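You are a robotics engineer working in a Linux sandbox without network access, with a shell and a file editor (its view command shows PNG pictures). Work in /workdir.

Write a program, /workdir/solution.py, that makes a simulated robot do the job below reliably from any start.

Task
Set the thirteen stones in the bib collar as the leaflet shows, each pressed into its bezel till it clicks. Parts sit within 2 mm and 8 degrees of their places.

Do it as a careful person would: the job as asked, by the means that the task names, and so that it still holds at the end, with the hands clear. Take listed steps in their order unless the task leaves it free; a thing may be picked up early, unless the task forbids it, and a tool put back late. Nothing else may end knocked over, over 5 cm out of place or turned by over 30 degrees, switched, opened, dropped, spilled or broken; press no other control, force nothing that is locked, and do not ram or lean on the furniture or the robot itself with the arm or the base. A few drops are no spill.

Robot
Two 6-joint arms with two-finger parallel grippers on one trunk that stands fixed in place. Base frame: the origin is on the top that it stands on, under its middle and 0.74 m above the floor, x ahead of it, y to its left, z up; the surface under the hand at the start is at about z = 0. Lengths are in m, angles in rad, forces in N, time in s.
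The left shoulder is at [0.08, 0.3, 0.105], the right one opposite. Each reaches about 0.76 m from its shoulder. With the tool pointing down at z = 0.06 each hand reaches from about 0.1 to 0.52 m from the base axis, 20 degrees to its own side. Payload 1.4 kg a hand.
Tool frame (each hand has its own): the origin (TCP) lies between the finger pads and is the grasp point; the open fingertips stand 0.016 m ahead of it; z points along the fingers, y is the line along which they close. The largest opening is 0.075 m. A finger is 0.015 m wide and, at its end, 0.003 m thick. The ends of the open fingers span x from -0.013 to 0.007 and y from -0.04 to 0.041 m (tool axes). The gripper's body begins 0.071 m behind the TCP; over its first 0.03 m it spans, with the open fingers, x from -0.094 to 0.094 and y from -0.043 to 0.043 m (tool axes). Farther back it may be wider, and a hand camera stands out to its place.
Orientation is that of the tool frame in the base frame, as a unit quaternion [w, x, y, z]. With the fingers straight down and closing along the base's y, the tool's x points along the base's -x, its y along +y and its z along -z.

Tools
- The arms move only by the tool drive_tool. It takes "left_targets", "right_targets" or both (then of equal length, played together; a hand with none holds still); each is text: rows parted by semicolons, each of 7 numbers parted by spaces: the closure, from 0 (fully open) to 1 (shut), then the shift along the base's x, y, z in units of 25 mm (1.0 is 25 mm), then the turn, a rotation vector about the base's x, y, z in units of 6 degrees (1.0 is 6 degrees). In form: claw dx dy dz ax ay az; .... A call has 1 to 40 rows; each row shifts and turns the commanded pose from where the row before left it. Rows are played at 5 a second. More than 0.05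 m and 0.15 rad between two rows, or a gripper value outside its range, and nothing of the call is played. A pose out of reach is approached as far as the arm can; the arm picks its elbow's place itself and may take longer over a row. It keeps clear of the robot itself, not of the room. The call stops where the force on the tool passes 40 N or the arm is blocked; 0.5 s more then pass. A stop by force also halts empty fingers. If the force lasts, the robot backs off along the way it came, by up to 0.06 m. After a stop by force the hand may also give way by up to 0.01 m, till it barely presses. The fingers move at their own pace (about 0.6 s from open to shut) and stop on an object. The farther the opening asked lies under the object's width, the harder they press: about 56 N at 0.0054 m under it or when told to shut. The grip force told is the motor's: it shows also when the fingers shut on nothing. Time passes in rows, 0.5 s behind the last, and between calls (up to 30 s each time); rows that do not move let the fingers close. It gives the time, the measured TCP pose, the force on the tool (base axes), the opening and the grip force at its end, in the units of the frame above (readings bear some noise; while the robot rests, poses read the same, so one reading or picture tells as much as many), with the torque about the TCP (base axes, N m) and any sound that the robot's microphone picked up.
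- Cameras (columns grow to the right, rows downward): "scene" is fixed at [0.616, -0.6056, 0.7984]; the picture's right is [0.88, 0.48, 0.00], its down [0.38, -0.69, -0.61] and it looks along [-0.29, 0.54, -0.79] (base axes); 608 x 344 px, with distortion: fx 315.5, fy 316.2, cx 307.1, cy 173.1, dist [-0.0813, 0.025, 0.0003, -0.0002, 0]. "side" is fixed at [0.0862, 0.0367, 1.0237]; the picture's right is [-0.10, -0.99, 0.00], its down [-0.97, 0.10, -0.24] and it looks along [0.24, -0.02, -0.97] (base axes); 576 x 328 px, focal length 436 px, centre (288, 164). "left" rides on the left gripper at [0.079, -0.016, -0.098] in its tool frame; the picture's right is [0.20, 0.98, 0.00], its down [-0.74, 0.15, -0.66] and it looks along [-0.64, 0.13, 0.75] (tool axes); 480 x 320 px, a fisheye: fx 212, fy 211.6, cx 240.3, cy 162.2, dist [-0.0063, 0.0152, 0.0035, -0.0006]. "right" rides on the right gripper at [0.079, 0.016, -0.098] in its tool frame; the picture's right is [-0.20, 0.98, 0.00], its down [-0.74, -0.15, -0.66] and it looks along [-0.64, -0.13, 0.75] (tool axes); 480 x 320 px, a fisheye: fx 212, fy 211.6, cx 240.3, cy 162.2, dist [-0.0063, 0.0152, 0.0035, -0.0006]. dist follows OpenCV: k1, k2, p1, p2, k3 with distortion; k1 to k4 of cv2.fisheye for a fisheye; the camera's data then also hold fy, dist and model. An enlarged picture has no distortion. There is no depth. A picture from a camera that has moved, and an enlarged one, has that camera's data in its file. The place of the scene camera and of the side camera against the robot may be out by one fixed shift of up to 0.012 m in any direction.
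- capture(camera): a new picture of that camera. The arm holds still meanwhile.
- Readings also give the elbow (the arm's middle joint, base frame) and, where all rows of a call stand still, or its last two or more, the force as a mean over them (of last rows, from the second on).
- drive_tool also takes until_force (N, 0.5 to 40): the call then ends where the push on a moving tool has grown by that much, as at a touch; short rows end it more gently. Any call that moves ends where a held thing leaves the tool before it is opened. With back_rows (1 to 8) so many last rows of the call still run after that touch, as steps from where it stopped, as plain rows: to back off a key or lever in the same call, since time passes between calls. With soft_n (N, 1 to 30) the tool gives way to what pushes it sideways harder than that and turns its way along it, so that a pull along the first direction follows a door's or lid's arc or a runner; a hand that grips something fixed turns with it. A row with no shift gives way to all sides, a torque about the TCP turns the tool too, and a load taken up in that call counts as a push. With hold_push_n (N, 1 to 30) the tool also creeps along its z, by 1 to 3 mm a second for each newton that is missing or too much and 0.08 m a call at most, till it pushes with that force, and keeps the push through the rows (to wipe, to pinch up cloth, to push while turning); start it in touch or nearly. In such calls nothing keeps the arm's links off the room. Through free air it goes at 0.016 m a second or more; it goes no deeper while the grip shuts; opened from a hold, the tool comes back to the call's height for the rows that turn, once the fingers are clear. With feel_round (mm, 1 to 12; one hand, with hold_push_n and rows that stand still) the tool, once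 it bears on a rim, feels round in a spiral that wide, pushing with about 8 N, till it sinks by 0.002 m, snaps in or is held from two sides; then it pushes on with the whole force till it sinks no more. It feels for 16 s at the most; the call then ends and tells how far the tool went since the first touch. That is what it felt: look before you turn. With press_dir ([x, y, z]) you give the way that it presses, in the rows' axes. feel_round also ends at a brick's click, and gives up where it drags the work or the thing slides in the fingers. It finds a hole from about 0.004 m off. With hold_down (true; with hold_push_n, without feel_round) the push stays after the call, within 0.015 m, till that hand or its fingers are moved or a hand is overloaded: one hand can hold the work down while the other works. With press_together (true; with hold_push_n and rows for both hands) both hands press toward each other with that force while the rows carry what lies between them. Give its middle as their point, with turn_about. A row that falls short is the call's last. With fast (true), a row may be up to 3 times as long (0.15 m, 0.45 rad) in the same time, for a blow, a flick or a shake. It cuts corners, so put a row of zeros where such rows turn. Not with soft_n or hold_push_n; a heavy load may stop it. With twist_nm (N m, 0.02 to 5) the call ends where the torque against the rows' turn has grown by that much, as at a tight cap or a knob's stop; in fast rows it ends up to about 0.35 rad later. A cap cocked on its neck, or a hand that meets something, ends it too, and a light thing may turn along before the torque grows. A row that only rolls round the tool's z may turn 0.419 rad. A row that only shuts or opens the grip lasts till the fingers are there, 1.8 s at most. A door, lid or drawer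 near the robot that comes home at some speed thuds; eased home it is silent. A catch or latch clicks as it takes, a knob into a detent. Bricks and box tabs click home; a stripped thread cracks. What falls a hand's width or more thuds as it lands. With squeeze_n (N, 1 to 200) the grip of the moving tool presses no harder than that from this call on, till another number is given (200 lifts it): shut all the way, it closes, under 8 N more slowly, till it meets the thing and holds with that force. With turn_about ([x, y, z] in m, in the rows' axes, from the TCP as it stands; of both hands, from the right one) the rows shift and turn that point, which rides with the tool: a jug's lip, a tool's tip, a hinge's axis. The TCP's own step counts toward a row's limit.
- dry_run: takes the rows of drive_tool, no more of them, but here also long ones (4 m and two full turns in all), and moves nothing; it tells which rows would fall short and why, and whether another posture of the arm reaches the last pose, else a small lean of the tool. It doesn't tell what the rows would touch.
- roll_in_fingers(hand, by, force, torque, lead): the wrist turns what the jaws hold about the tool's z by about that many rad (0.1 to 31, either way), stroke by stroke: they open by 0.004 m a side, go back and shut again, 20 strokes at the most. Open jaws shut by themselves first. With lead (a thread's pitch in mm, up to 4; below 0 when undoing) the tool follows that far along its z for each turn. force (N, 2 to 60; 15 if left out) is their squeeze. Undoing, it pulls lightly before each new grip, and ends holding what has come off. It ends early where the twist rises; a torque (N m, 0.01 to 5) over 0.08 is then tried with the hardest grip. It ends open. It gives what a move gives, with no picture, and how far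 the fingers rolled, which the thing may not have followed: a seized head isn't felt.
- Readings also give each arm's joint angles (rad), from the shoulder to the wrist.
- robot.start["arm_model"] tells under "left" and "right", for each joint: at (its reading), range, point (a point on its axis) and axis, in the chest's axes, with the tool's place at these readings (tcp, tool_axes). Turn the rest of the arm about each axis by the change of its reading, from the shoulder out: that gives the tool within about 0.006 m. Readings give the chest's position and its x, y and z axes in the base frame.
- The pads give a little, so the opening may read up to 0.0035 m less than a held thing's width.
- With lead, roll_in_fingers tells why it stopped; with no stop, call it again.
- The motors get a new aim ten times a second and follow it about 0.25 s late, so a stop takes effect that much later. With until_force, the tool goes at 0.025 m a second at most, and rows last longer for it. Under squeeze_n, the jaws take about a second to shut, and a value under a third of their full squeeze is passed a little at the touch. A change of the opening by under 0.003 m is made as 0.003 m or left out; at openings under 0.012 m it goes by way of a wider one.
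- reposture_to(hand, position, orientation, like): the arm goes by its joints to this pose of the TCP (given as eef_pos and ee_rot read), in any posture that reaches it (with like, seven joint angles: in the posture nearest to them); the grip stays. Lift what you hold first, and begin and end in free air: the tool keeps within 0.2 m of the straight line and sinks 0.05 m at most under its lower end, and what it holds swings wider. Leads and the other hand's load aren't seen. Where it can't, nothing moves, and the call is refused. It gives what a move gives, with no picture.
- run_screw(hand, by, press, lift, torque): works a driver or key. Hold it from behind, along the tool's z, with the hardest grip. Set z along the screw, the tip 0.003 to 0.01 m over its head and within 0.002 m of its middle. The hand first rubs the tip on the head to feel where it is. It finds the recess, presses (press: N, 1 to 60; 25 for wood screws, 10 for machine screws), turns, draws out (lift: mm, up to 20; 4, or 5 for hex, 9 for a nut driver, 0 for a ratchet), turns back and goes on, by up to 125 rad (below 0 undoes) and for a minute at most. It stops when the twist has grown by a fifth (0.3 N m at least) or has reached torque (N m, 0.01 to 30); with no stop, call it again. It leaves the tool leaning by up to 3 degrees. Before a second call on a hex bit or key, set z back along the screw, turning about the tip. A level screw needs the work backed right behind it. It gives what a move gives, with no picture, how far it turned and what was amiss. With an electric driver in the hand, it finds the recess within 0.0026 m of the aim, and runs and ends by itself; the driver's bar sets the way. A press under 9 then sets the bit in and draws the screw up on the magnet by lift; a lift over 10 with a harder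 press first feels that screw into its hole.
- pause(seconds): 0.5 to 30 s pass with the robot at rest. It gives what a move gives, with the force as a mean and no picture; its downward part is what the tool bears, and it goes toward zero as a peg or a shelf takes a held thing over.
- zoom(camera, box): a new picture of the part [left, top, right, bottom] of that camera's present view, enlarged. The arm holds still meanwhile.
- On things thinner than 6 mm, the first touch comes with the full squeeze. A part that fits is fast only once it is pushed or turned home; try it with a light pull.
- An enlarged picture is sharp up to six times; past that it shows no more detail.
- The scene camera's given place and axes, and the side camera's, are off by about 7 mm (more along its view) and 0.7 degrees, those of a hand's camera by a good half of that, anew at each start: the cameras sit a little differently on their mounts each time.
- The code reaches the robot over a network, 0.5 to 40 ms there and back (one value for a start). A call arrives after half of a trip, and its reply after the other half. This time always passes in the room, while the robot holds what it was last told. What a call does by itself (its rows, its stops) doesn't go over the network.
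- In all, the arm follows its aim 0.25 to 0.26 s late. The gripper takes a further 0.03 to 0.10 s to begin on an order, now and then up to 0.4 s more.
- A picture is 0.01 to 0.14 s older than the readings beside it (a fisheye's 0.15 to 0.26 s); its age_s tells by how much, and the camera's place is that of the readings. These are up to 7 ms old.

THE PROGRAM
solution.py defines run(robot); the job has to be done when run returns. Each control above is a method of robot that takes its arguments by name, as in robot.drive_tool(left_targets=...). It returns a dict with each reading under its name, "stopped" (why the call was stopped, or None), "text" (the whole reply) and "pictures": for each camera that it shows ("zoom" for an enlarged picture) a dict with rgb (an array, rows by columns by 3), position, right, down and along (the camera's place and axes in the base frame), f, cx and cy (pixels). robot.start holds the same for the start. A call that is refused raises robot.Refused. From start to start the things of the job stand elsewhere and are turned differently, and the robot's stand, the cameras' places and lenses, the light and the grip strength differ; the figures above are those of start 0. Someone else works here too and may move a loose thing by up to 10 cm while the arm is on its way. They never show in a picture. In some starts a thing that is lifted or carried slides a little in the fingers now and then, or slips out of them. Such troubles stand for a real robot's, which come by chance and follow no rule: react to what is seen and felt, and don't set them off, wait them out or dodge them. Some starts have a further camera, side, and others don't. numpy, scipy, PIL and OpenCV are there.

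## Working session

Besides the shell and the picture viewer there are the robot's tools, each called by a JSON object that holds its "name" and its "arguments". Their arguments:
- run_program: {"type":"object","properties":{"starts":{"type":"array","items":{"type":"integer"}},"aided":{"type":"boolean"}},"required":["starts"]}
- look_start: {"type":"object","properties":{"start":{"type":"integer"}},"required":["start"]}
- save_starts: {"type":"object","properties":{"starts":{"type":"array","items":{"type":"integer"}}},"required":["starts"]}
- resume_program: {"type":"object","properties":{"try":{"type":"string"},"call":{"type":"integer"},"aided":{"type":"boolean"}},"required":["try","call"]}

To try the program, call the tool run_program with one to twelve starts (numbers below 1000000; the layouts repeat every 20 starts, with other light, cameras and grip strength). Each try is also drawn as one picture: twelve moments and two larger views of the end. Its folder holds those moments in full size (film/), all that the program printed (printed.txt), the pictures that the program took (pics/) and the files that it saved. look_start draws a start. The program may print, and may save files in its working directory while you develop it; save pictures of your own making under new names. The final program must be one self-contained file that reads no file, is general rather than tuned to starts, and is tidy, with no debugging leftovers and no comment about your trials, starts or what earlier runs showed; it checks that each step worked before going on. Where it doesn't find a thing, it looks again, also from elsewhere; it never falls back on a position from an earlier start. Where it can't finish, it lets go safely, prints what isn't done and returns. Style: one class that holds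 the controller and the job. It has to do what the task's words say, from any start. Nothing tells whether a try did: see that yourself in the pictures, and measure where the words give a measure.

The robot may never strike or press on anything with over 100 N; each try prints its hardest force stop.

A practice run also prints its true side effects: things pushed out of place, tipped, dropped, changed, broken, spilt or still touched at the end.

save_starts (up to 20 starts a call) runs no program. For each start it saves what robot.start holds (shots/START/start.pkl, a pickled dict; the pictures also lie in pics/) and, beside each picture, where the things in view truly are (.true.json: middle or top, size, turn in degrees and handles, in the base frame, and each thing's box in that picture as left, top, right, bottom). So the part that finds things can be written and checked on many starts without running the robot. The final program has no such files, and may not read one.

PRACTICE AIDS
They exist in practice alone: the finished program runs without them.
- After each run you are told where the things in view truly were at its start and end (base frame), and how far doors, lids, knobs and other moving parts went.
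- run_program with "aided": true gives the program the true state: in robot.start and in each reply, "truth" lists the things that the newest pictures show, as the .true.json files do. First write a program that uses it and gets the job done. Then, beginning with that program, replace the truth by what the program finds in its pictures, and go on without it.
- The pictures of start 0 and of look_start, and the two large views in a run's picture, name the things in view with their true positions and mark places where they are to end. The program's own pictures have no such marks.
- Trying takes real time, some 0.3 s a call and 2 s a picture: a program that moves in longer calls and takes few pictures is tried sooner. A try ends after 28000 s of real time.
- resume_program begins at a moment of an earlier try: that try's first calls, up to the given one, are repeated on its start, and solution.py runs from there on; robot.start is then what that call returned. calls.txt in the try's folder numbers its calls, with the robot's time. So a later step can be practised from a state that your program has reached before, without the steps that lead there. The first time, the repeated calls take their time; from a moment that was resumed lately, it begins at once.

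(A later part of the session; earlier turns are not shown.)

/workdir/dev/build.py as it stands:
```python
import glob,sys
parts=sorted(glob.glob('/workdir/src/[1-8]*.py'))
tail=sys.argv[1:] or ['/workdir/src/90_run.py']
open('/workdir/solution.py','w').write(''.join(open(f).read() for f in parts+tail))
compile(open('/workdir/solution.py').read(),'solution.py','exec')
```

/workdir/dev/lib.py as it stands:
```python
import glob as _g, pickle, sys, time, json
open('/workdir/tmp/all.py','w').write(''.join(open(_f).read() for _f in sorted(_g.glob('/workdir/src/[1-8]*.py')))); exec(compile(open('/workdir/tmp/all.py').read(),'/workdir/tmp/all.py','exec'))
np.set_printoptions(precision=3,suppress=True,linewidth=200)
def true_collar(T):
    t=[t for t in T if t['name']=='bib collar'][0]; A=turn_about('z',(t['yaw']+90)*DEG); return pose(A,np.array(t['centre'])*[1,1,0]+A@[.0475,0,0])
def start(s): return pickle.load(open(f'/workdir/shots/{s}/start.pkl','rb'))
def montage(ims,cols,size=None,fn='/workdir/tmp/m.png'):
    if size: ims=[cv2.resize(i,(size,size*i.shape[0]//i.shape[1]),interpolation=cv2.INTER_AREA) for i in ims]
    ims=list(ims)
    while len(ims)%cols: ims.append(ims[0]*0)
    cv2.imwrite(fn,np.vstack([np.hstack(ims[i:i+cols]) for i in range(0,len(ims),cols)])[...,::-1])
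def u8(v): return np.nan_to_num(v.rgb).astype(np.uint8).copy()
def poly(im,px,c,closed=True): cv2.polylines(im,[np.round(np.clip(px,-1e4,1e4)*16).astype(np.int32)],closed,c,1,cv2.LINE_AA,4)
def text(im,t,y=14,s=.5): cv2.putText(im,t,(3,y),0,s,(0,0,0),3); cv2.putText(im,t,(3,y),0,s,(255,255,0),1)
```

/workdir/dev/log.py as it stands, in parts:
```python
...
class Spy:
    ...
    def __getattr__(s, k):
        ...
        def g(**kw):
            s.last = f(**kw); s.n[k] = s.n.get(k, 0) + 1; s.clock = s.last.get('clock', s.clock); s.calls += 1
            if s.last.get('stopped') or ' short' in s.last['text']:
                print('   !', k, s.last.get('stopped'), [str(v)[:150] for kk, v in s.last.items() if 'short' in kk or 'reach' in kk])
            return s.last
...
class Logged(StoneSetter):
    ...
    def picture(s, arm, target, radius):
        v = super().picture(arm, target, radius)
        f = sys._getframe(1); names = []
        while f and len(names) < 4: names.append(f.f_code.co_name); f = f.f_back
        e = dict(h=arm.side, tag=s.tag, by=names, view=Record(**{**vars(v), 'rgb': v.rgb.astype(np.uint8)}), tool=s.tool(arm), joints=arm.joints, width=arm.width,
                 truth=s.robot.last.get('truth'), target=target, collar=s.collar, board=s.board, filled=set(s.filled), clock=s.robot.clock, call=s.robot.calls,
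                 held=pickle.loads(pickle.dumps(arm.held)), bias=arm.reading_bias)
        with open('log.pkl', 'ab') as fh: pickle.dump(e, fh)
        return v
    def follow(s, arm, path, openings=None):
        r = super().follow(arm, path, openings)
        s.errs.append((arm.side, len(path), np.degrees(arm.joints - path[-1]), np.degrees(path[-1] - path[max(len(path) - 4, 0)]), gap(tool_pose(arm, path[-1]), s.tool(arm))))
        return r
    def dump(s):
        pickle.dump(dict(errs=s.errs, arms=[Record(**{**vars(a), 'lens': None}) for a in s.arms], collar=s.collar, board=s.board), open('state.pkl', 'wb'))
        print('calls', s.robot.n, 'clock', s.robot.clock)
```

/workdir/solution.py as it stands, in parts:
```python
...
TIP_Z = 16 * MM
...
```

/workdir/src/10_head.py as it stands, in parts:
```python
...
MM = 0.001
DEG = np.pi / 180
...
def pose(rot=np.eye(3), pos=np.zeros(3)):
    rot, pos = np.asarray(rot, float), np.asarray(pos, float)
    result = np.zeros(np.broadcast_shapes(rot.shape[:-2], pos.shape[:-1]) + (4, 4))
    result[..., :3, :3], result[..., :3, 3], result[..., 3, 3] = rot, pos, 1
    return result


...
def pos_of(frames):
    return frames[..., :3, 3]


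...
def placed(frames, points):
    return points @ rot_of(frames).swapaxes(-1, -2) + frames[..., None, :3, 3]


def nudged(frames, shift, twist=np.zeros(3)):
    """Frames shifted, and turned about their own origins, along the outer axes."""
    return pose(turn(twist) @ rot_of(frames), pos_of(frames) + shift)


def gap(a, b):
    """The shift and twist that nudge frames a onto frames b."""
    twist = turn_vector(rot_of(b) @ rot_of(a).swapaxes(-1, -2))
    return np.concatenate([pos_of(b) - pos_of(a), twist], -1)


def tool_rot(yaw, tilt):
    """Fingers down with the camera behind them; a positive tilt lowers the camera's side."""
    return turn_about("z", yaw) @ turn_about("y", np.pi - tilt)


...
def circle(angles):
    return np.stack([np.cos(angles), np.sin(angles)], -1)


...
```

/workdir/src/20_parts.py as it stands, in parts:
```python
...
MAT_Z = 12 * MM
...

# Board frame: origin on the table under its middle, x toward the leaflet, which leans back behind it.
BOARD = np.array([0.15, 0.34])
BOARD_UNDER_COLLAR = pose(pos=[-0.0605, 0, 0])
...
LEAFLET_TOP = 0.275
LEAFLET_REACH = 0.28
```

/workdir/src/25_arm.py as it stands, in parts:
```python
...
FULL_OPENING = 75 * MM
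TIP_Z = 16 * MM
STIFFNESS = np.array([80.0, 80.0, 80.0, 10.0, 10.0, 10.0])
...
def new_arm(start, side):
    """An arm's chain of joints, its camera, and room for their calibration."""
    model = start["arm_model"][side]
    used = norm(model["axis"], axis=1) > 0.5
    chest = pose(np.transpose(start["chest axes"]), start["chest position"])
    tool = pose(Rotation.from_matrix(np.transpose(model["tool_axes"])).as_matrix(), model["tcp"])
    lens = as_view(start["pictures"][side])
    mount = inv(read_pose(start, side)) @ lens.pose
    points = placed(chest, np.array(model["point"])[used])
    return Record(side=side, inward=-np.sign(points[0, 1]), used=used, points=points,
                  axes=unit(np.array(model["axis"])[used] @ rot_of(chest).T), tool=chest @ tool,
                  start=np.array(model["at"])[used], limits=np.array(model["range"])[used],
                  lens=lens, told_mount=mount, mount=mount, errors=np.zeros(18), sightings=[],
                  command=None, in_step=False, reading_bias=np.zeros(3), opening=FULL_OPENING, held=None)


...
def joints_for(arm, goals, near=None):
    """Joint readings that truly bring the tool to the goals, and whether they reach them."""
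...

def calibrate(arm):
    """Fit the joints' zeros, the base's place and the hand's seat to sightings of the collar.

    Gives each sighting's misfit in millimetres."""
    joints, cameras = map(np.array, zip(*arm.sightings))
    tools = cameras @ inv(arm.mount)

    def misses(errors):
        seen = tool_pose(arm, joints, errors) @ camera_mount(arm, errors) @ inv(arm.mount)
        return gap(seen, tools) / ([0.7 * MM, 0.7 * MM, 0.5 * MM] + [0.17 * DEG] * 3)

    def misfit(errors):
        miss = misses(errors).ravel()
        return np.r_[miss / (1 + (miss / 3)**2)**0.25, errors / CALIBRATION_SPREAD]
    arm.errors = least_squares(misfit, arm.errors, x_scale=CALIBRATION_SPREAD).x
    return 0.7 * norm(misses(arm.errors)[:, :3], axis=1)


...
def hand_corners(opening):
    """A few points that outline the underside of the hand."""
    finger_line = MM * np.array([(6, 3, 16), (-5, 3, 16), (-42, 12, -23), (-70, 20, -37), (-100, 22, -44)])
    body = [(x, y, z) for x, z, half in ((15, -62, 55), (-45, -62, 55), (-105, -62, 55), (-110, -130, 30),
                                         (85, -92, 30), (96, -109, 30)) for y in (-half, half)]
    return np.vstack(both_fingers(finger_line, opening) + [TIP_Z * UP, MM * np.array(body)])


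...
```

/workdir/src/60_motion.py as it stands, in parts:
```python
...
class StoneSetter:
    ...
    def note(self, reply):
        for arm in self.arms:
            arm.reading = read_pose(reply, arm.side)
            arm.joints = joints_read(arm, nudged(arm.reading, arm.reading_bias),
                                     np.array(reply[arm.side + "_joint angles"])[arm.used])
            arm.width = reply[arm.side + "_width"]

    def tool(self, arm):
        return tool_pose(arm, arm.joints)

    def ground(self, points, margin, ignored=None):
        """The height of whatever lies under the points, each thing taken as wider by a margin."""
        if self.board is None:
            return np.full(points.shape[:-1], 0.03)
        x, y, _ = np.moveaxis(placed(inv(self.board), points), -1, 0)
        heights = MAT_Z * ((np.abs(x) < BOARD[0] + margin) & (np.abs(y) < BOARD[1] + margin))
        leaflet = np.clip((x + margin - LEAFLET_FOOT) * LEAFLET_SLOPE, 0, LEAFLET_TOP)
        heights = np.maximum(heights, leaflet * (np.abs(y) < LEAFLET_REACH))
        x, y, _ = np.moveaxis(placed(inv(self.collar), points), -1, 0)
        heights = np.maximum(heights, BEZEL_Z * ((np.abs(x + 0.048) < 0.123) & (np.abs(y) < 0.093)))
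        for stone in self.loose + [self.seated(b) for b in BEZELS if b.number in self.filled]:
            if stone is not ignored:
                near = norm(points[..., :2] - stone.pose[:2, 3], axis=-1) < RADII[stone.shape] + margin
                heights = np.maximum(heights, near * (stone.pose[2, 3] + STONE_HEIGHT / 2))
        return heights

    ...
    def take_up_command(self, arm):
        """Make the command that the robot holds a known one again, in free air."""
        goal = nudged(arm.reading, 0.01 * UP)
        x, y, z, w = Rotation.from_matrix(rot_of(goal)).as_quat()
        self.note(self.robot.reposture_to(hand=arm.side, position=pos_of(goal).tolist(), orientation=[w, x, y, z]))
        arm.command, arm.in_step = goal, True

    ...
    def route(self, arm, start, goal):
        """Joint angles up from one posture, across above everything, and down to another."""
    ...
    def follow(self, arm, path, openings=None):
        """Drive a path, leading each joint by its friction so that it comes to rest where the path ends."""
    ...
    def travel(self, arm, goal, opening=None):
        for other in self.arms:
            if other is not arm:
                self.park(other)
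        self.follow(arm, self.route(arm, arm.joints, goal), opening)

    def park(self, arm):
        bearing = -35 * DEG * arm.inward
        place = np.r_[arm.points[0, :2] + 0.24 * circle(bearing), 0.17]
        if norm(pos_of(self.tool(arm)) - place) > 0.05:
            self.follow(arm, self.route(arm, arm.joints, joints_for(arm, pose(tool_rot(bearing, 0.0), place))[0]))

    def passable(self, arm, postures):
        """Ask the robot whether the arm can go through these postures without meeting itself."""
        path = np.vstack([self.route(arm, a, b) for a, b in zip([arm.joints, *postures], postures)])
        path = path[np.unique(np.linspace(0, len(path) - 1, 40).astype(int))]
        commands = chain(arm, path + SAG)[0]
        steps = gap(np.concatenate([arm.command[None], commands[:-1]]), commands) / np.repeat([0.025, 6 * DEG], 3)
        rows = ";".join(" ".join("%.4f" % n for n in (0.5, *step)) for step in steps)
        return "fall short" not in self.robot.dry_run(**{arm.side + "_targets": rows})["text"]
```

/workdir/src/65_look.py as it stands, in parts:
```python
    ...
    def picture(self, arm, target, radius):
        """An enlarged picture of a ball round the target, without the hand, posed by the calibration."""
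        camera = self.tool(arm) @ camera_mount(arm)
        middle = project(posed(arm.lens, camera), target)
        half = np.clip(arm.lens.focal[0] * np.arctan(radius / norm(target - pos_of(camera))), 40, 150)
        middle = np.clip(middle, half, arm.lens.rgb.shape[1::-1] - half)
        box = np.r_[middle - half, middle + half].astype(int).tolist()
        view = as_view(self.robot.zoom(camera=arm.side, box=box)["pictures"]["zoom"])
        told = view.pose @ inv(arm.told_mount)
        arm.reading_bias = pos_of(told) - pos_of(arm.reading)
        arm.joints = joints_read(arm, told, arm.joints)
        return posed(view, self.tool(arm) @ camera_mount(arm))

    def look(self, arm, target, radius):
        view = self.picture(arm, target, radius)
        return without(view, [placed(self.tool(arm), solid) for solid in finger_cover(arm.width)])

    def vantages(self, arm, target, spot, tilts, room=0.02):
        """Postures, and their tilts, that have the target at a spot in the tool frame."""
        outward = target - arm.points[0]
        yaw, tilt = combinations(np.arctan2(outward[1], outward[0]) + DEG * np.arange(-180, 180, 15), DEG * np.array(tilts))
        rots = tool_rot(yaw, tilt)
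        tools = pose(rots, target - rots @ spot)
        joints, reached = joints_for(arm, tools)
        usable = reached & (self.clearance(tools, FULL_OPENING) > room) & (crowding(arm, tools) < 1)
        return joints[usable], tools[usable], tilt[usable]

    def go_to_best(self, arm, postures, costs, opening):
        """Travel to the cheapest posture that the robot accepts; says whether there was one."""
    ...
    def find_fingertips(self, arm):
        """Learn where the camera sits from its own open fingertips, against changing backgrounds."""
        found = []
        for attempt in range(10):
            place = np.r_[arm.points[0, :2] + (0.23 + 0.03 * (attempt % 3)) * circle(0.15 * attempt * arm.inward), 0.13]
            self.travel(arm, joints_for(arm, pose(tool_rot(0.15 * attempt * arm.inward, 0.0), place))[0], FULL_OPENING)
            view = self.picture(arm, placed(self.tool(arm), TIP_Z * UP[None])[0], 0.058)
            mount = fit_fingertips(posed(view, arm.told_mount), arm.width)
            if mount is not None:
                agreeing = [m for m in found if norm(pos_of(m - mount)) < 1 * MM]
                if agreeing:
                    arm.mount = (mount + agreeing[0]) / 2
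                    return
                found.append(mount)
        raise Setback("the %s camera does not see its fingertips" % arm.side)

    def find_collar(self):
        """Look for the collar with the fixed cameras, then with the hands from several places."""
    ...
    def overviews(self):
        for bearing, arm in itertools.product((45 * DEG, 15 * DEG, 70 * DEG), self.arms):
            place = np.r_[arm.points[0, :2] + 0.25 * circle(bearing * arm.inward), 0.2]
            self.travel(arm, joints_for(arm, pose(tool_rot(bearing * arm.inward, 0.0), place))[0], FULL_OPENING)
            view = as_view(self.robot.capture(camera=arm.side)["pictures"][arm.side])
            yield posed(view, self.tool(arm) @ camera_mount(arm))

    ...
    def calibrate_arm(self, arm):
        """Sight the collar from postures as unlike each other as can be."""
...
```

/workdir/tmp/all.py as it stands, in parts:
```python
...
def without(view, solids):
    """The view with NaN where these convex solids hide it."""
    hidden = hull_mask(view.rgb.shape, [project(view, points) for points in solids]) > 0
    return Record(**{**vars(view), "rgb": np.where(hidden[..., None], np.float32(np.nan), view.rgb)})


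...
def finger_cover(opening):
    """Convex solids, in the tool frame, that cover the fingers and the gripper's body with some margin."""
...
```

View /workdir/tmp/m.png

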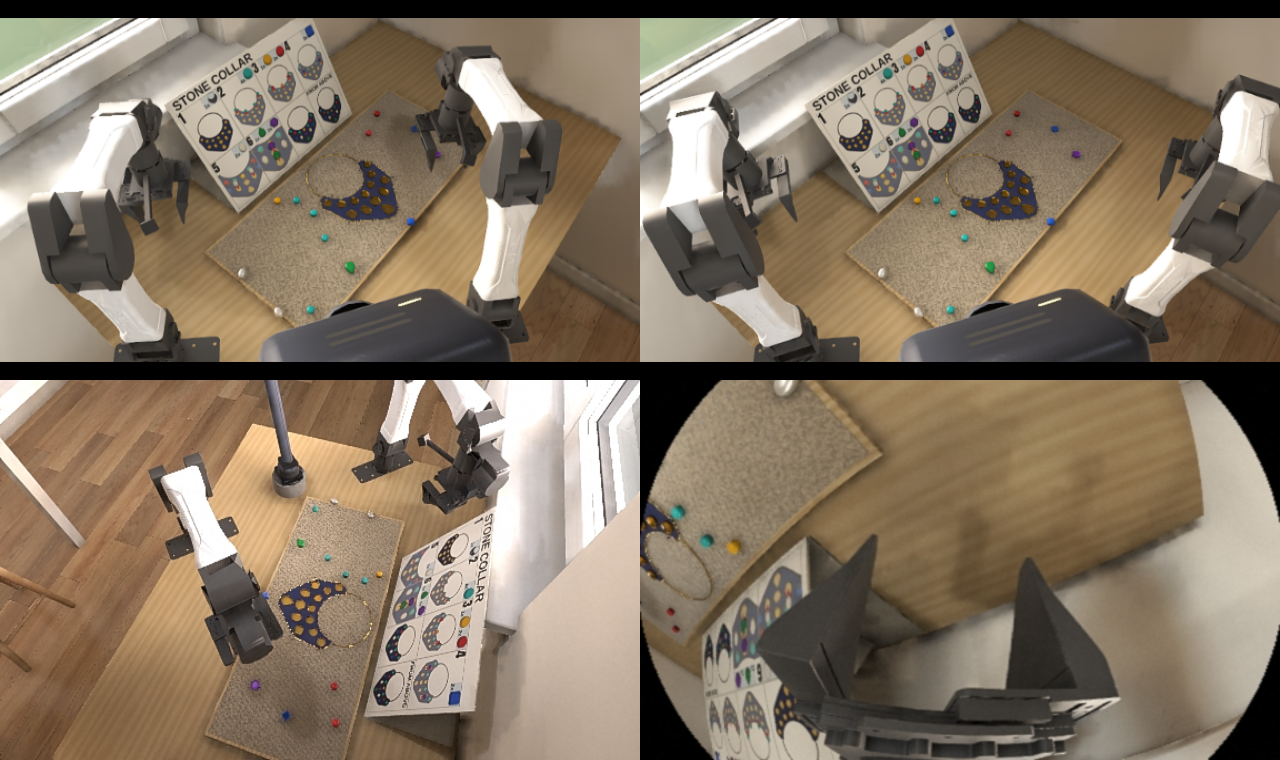

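```bash
cd /workdir
cat > tmp/servo.py <<'E'
exec(open('/workdir/dev/lib.py').read())
E=[e for d in sys.argv[1:] for e in pickle.load(open(d+'/state.pkl','rb'))['errs']]
for name,sel in (('long',lambda e:e[1]>6),('short',lambda e:e[1]<=6)):
    F=[e for e in E if sel(e)]; dq=np.array([e[2] for e in F]); d=np.array([e[3] for e in F]); g=np.array([e[4] for e in F])*[1e3,1e3,1e3,57,57,57]
    print(name,len(F),'med',np.median(dq,0),'along dir',np.array([np.median((dq[:,k]*np.sign(d[:,k]))[np.abs(d[:,k])>.2]) for k in range(6)]),'mad',1.48*np.median(np.abs(dq),0))
    print('   xyz med',np.median(g,0),'mad',1.48*np.median(np.abs(g),0),'p95',np.percentile(np.abs(g),95,axis=0))
E
python3 tmp/servo.py runs/013_start0 runs/013_start19 runs/013_start6
python3 - <<'E'
import pickle,numpy as np
def load(d):
    L=[]
    with open(d+'/log.pkl','rb') as f:
        while True:
            try: L.append(pickle.load(f))
            except EOFError: return L
np.set_printoptions(precision=1,suppress=True,linewidth=200)
for e in load('/workdir/runs/013_start0'): print(e['h'],e['bias']*1000,end=' | ')
E
```

```text
long 51 med [ 0.071 -0.243 -0.013  0.073  0.037  0.131] along dir [ 0.005  0.155  0.135  0.082 -0.067 -0.005] mad [0.207 0.47  0.435 0.313 0.253 0.297]
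   xyz med [-1.143  0.158  0.88   0.095 -0.015  0.009] mad [1.692 1.288 1.744 0.345 0.23  0.211] p95 [3.186 2.32  3.44  0.657 0.435 0.498]
short 45 med [-0.036 -0.302  0.044  0.132 -0.057 -0.01 ] along dir [ 0.028 -0.294 -0.072 -0.081 -0.    -0.019] mad [0.101 0.463 0.368 0.372 0.097 0.143]
   xyz med [-0.757 -0.302  0.961  0.064  0.006  0.096] mad [1.298 0.711 1.542 0.157 0.197 0.166] p95 [1.932 1.567 7.652 0.226 0.489 0.224]
left [0.5 0.1 0.1] | left [-0.3 -0.2  0. ] | right [0.1 0.1 0.1] | right [0.  0.2 0.6] | right [0.2 0.1 0.4] | left [-1.7 -0.3 -0. ] | left [ 1.2  1.5 -0.6] | left [-1.8  2.6 -0.7] | left [-2.4  0.4  0.5] | left [0.4 0.1 0.5] | left [-1.6  0.1  0.4] | left [ 1.3  1.3 -0.5] | right [0.3 0.3 0.7] | right [0.1 1.3 0.1] | right [-0.8 -0.   0.1] | right [0.  1.5 0.7] | right [-0.7 -0.5  0.6] | right [-0.9  1.2 -0.2] | right [-1.3  0.4 -0.2] | right [-0.8 -0.3  0. ] | right [-0.5 -0.1  0.2] | 
```

```bash
cd /workdir; python3 - <<'E'
import re
def sub(f,a,b,n=1):
    s=open(f).read(); assert a in s,(f,a); open(f,'w').write(s.replace(a,b))
sub('src/25_arm.py','TIP_Z = 16 * MM','TIP_Z = 17.3 * MM')
sub('src/25_arm.py','reading_bias=np.zeros(3)','reading_bias=np.eye(4)')
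sub('src/25_arm.py','[(6, 3, 16), (-5, 3, 16), (-42','[(6, 3, 17.3), (-5, 3, 17.3), (-42')
sub('src/60_motion.py','nudged(arm.reading, arm.reading_bias),','arm.reading @ arm.reading_bias,')
sub('src/65_look.py','arm.reading_bias = pos_of(told) - pos_of(arm.reading)','arm.reading_bias = inv(arm.reading) @ told')
sub('src/60_motion.py','''        for other in self.arms:
            if other is not arm:
                self.park(other)
        self.follow(arm, self.route(arm, arm.joints, goal), opening)

    def park(self, arm):
        bearing = -35 * DEG * arm.inward
        place = np.r_[arm.points[0, :2] + 0.24 * circle(bearing), 0.17]
        if norm(pos_of(self.tool(arm)) - place) > 0.05:
            self.follow(arm, self.route(arm, arm.joints, joints_for(arm, pose(tool_rot(bearing, 0.0), place))[0]))
''','''        self.make_room(arm)
        self.follow(arm, self.route(arm, arm.joints, goal), opening)

    def park(self, arm):
        rest = upright_posture(arm, -12 * DEG, 0.21, 0.16)
        if norm(arm.joints - rest) > 0.15:
            self.follow(arm, self.route(arm, arm.joints, rest))

    def make_room(self, arm):
        for other in self.arms:
            if other is not arm:
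                self.park(other)
''')
sub('src/60_motion.py','''without meeting itself."""
''','''without meeting itself."""
        self.make_room(arm)
''')
sub('src/25_arm.py','''def calibrate(arm):''','''def upright_posture(arm, bearing, radius, height):
    """Joint readings with the fingers straight down, at a bearing toward the other arm's side."""
    place = np.r_[arm.points[0, :2] + radius * circle(bearing * arm.inward), height]
    return joints_for(arm, pose(tool_rot(bearing * arm.inward, 0.0), place))[0]


def calibrate(arm):''')
sub('src/65_look.py','''            place = np.r_[arm.points[0, :2] + (0.23 + 0.03 * (attempt % 3)) * circle(0.15 * attempt * arm.inward), 0.13]
            self.travel(arm, joints_for(arm, pose(tool_rot(0.15 * attempt * arm.inward, 0.0), place))[0], FULL_OPENING)
''','''            self.travel(arm, upright_posture(arm, 0.13 * (attempt - 1), 0.21 + 0.02 * (attempt % 2), 0.16), FULL_OPENING)
''')
sub('src/65_look.py','''            place = np.r_[arm.points[0, :2] + 0.25 * circle(bearing * arm.inward), 0.2]
            self.travel(arm, joints_for(arm, pose(tool_rot(bearing * arm.inward, 0.0), place))[0], FULL_OPENING)
''','''            self.travel(arm, upright_posture(arm, bearing, 0.22, 0.22), FULL_OPENING)
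''')
sub('src/60_motion.py','''        heights = np.maximum(heights, leaflet * (np.abs(y) < LEAFLET_REACH))
''','''        heights = np.maximum(heights, leaflet * (np.abs(y) < LEAFLET_REACH) + (x > BACK_WALL))
''')
sub('src/20_parts.py','LEAFLET_REACH = 0.28','LEAFLET_REACH = 0.28\nBACK_WALL = 0.35')
sub('src/20_parts.py','which leans back behind it.','which leans back before a wall.')
sub('src/65_look.py','''        """Postures, and their tilts, that have the target at a spot in the tool frame."""''','''        """Postures, tool poses and tilts that have the target at a spot in the tool frame."""''')
sub('dev/log.py',"bias=arm.reading_bias)","bias=arm.reading_bias, aim=getattr(arm, 'aim', None), last=getattr(arm, 'laststep', None))")
sub('dev/log.py',"        r = super().follow(arm, path, openings)\n","        arm.aim = path[-1]; arm.laststep = path[-1] - np.vstack([arm.joints, path])[max(len(path) - 4, 0)]\n        r = super().follow(arm, path, openings)\n")
sub('dev/log.py',"[str(v)[:150] for","[str(v)[-200:][:110] if k != 'dry_run' else str(v).split(': ')[1][:45] for")
s=open('dev/lib.py').read()
s+='''def load(d):
    L=[]
    with open(d+'/log.pkl','rb') as f:
        while True:
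            try: L.append(pickle.load(f))
            except EOFError: return L
def fview(e): return Record(**{**vars(e['view']),'rgb':e['view'].rgb.astype(np.float32)})
def hview(e): return without(fview(e),[placed(e['tool'],x) for x in finger_cover(e['width'])])
'''
open('dev/lib.py','w').write(s)
E
cat > dev/d2.py <<'E'
def run(robot):
    j = Logged(robot); t0 = time.time(); T = {}
    for t in robot.start['truth']: T[t['name'], tuple(t['centre'])] = t
    try:
        for arm in j.arms: j.take_up_command(arm)
        for arm in j.arms: j.find_fingertips(arm)
        j.find_collar(); C = true_collar(robot.start['truth']); print('collar err', gap(C, j.collar) * [1000, 1000, 1000, 57, 57, 57])
        j.collar = C; j.board = C @ BOARD_UNDER_COLLAR
        for arm in j.arms:
            j.calibrate_arm(arm); print(arm.side, len(arm.sightings), calibrate(arm).max())
        j.tag = 'tile'; miss = 0
        tiles = placed(j.board, np.array([(x, y, MAT_Z) for i, y in enumerate(np.arange(-.4, .41, .16)) for x in (-.23, -.075, .08)[::(-1)**i]]))
        for P in tiles:
            for arm in sorted(j.arms, key=lambda a: norm(a.points[0] - P)):
                q, tools, tilt = j.vantages(arm, P, np.array([0, 0, .19]), range(-20, 41, 10))
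                if j.go_to_best(arm, q, np.abs(tilt + .17) + .3 * np.abs(q[:, 5]), 0.0):
                    j.look(arm, P, .1)
                    for t in j.robot.last['truth']: T.setdefault((t['name'], tuple(t['centre'])), t)
                    break
            else: miss += 1
        print('tiles missed', miss, 't', j.robot.clock)
        S = []
        for t in T.values():
            if 'stone' in t['name'] and not any(norm(np.array(t['centre']) - u['centre']) < .005 for u in S): S.append(t)
        j.loose = [Record(shape=t['name'].split()[1], pose=pose(pos=t['centre'])) for t in S]
        for t in sorted(S, key=lambda t: t['centre'][1]):
            P = np.array(t['centre']); j.tag = t['name']; first = None
            for want, z in ((32, .05), (0, .038)):
                for arm in sorted(j.arms, key=lambda a: norm(a.points[0] - P)):
                    q, tools, tilt = j.vantages(arm, P, np.array([0, 0, z]), range(-10, 51, 7), .008)
                    cost = np.abs(tilt - want * DEG) * 2 + .3 * np.abs(q[:, 5] - (0 if first is None else np.random.uniform(-1.5, 1.5)))
                    if j.go_to_best(arm, q, cost, FULL_OPENING): j.look(arm, P, .025); first = 1; break
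                else: print('no view', t['name'], P, want)
    except Exception: traceback.print_exc(file=sys.stdout)
    j.dump()
E
python3 dev/build.py dev/log.py dev/d2.py
```

```text
(no output)
```

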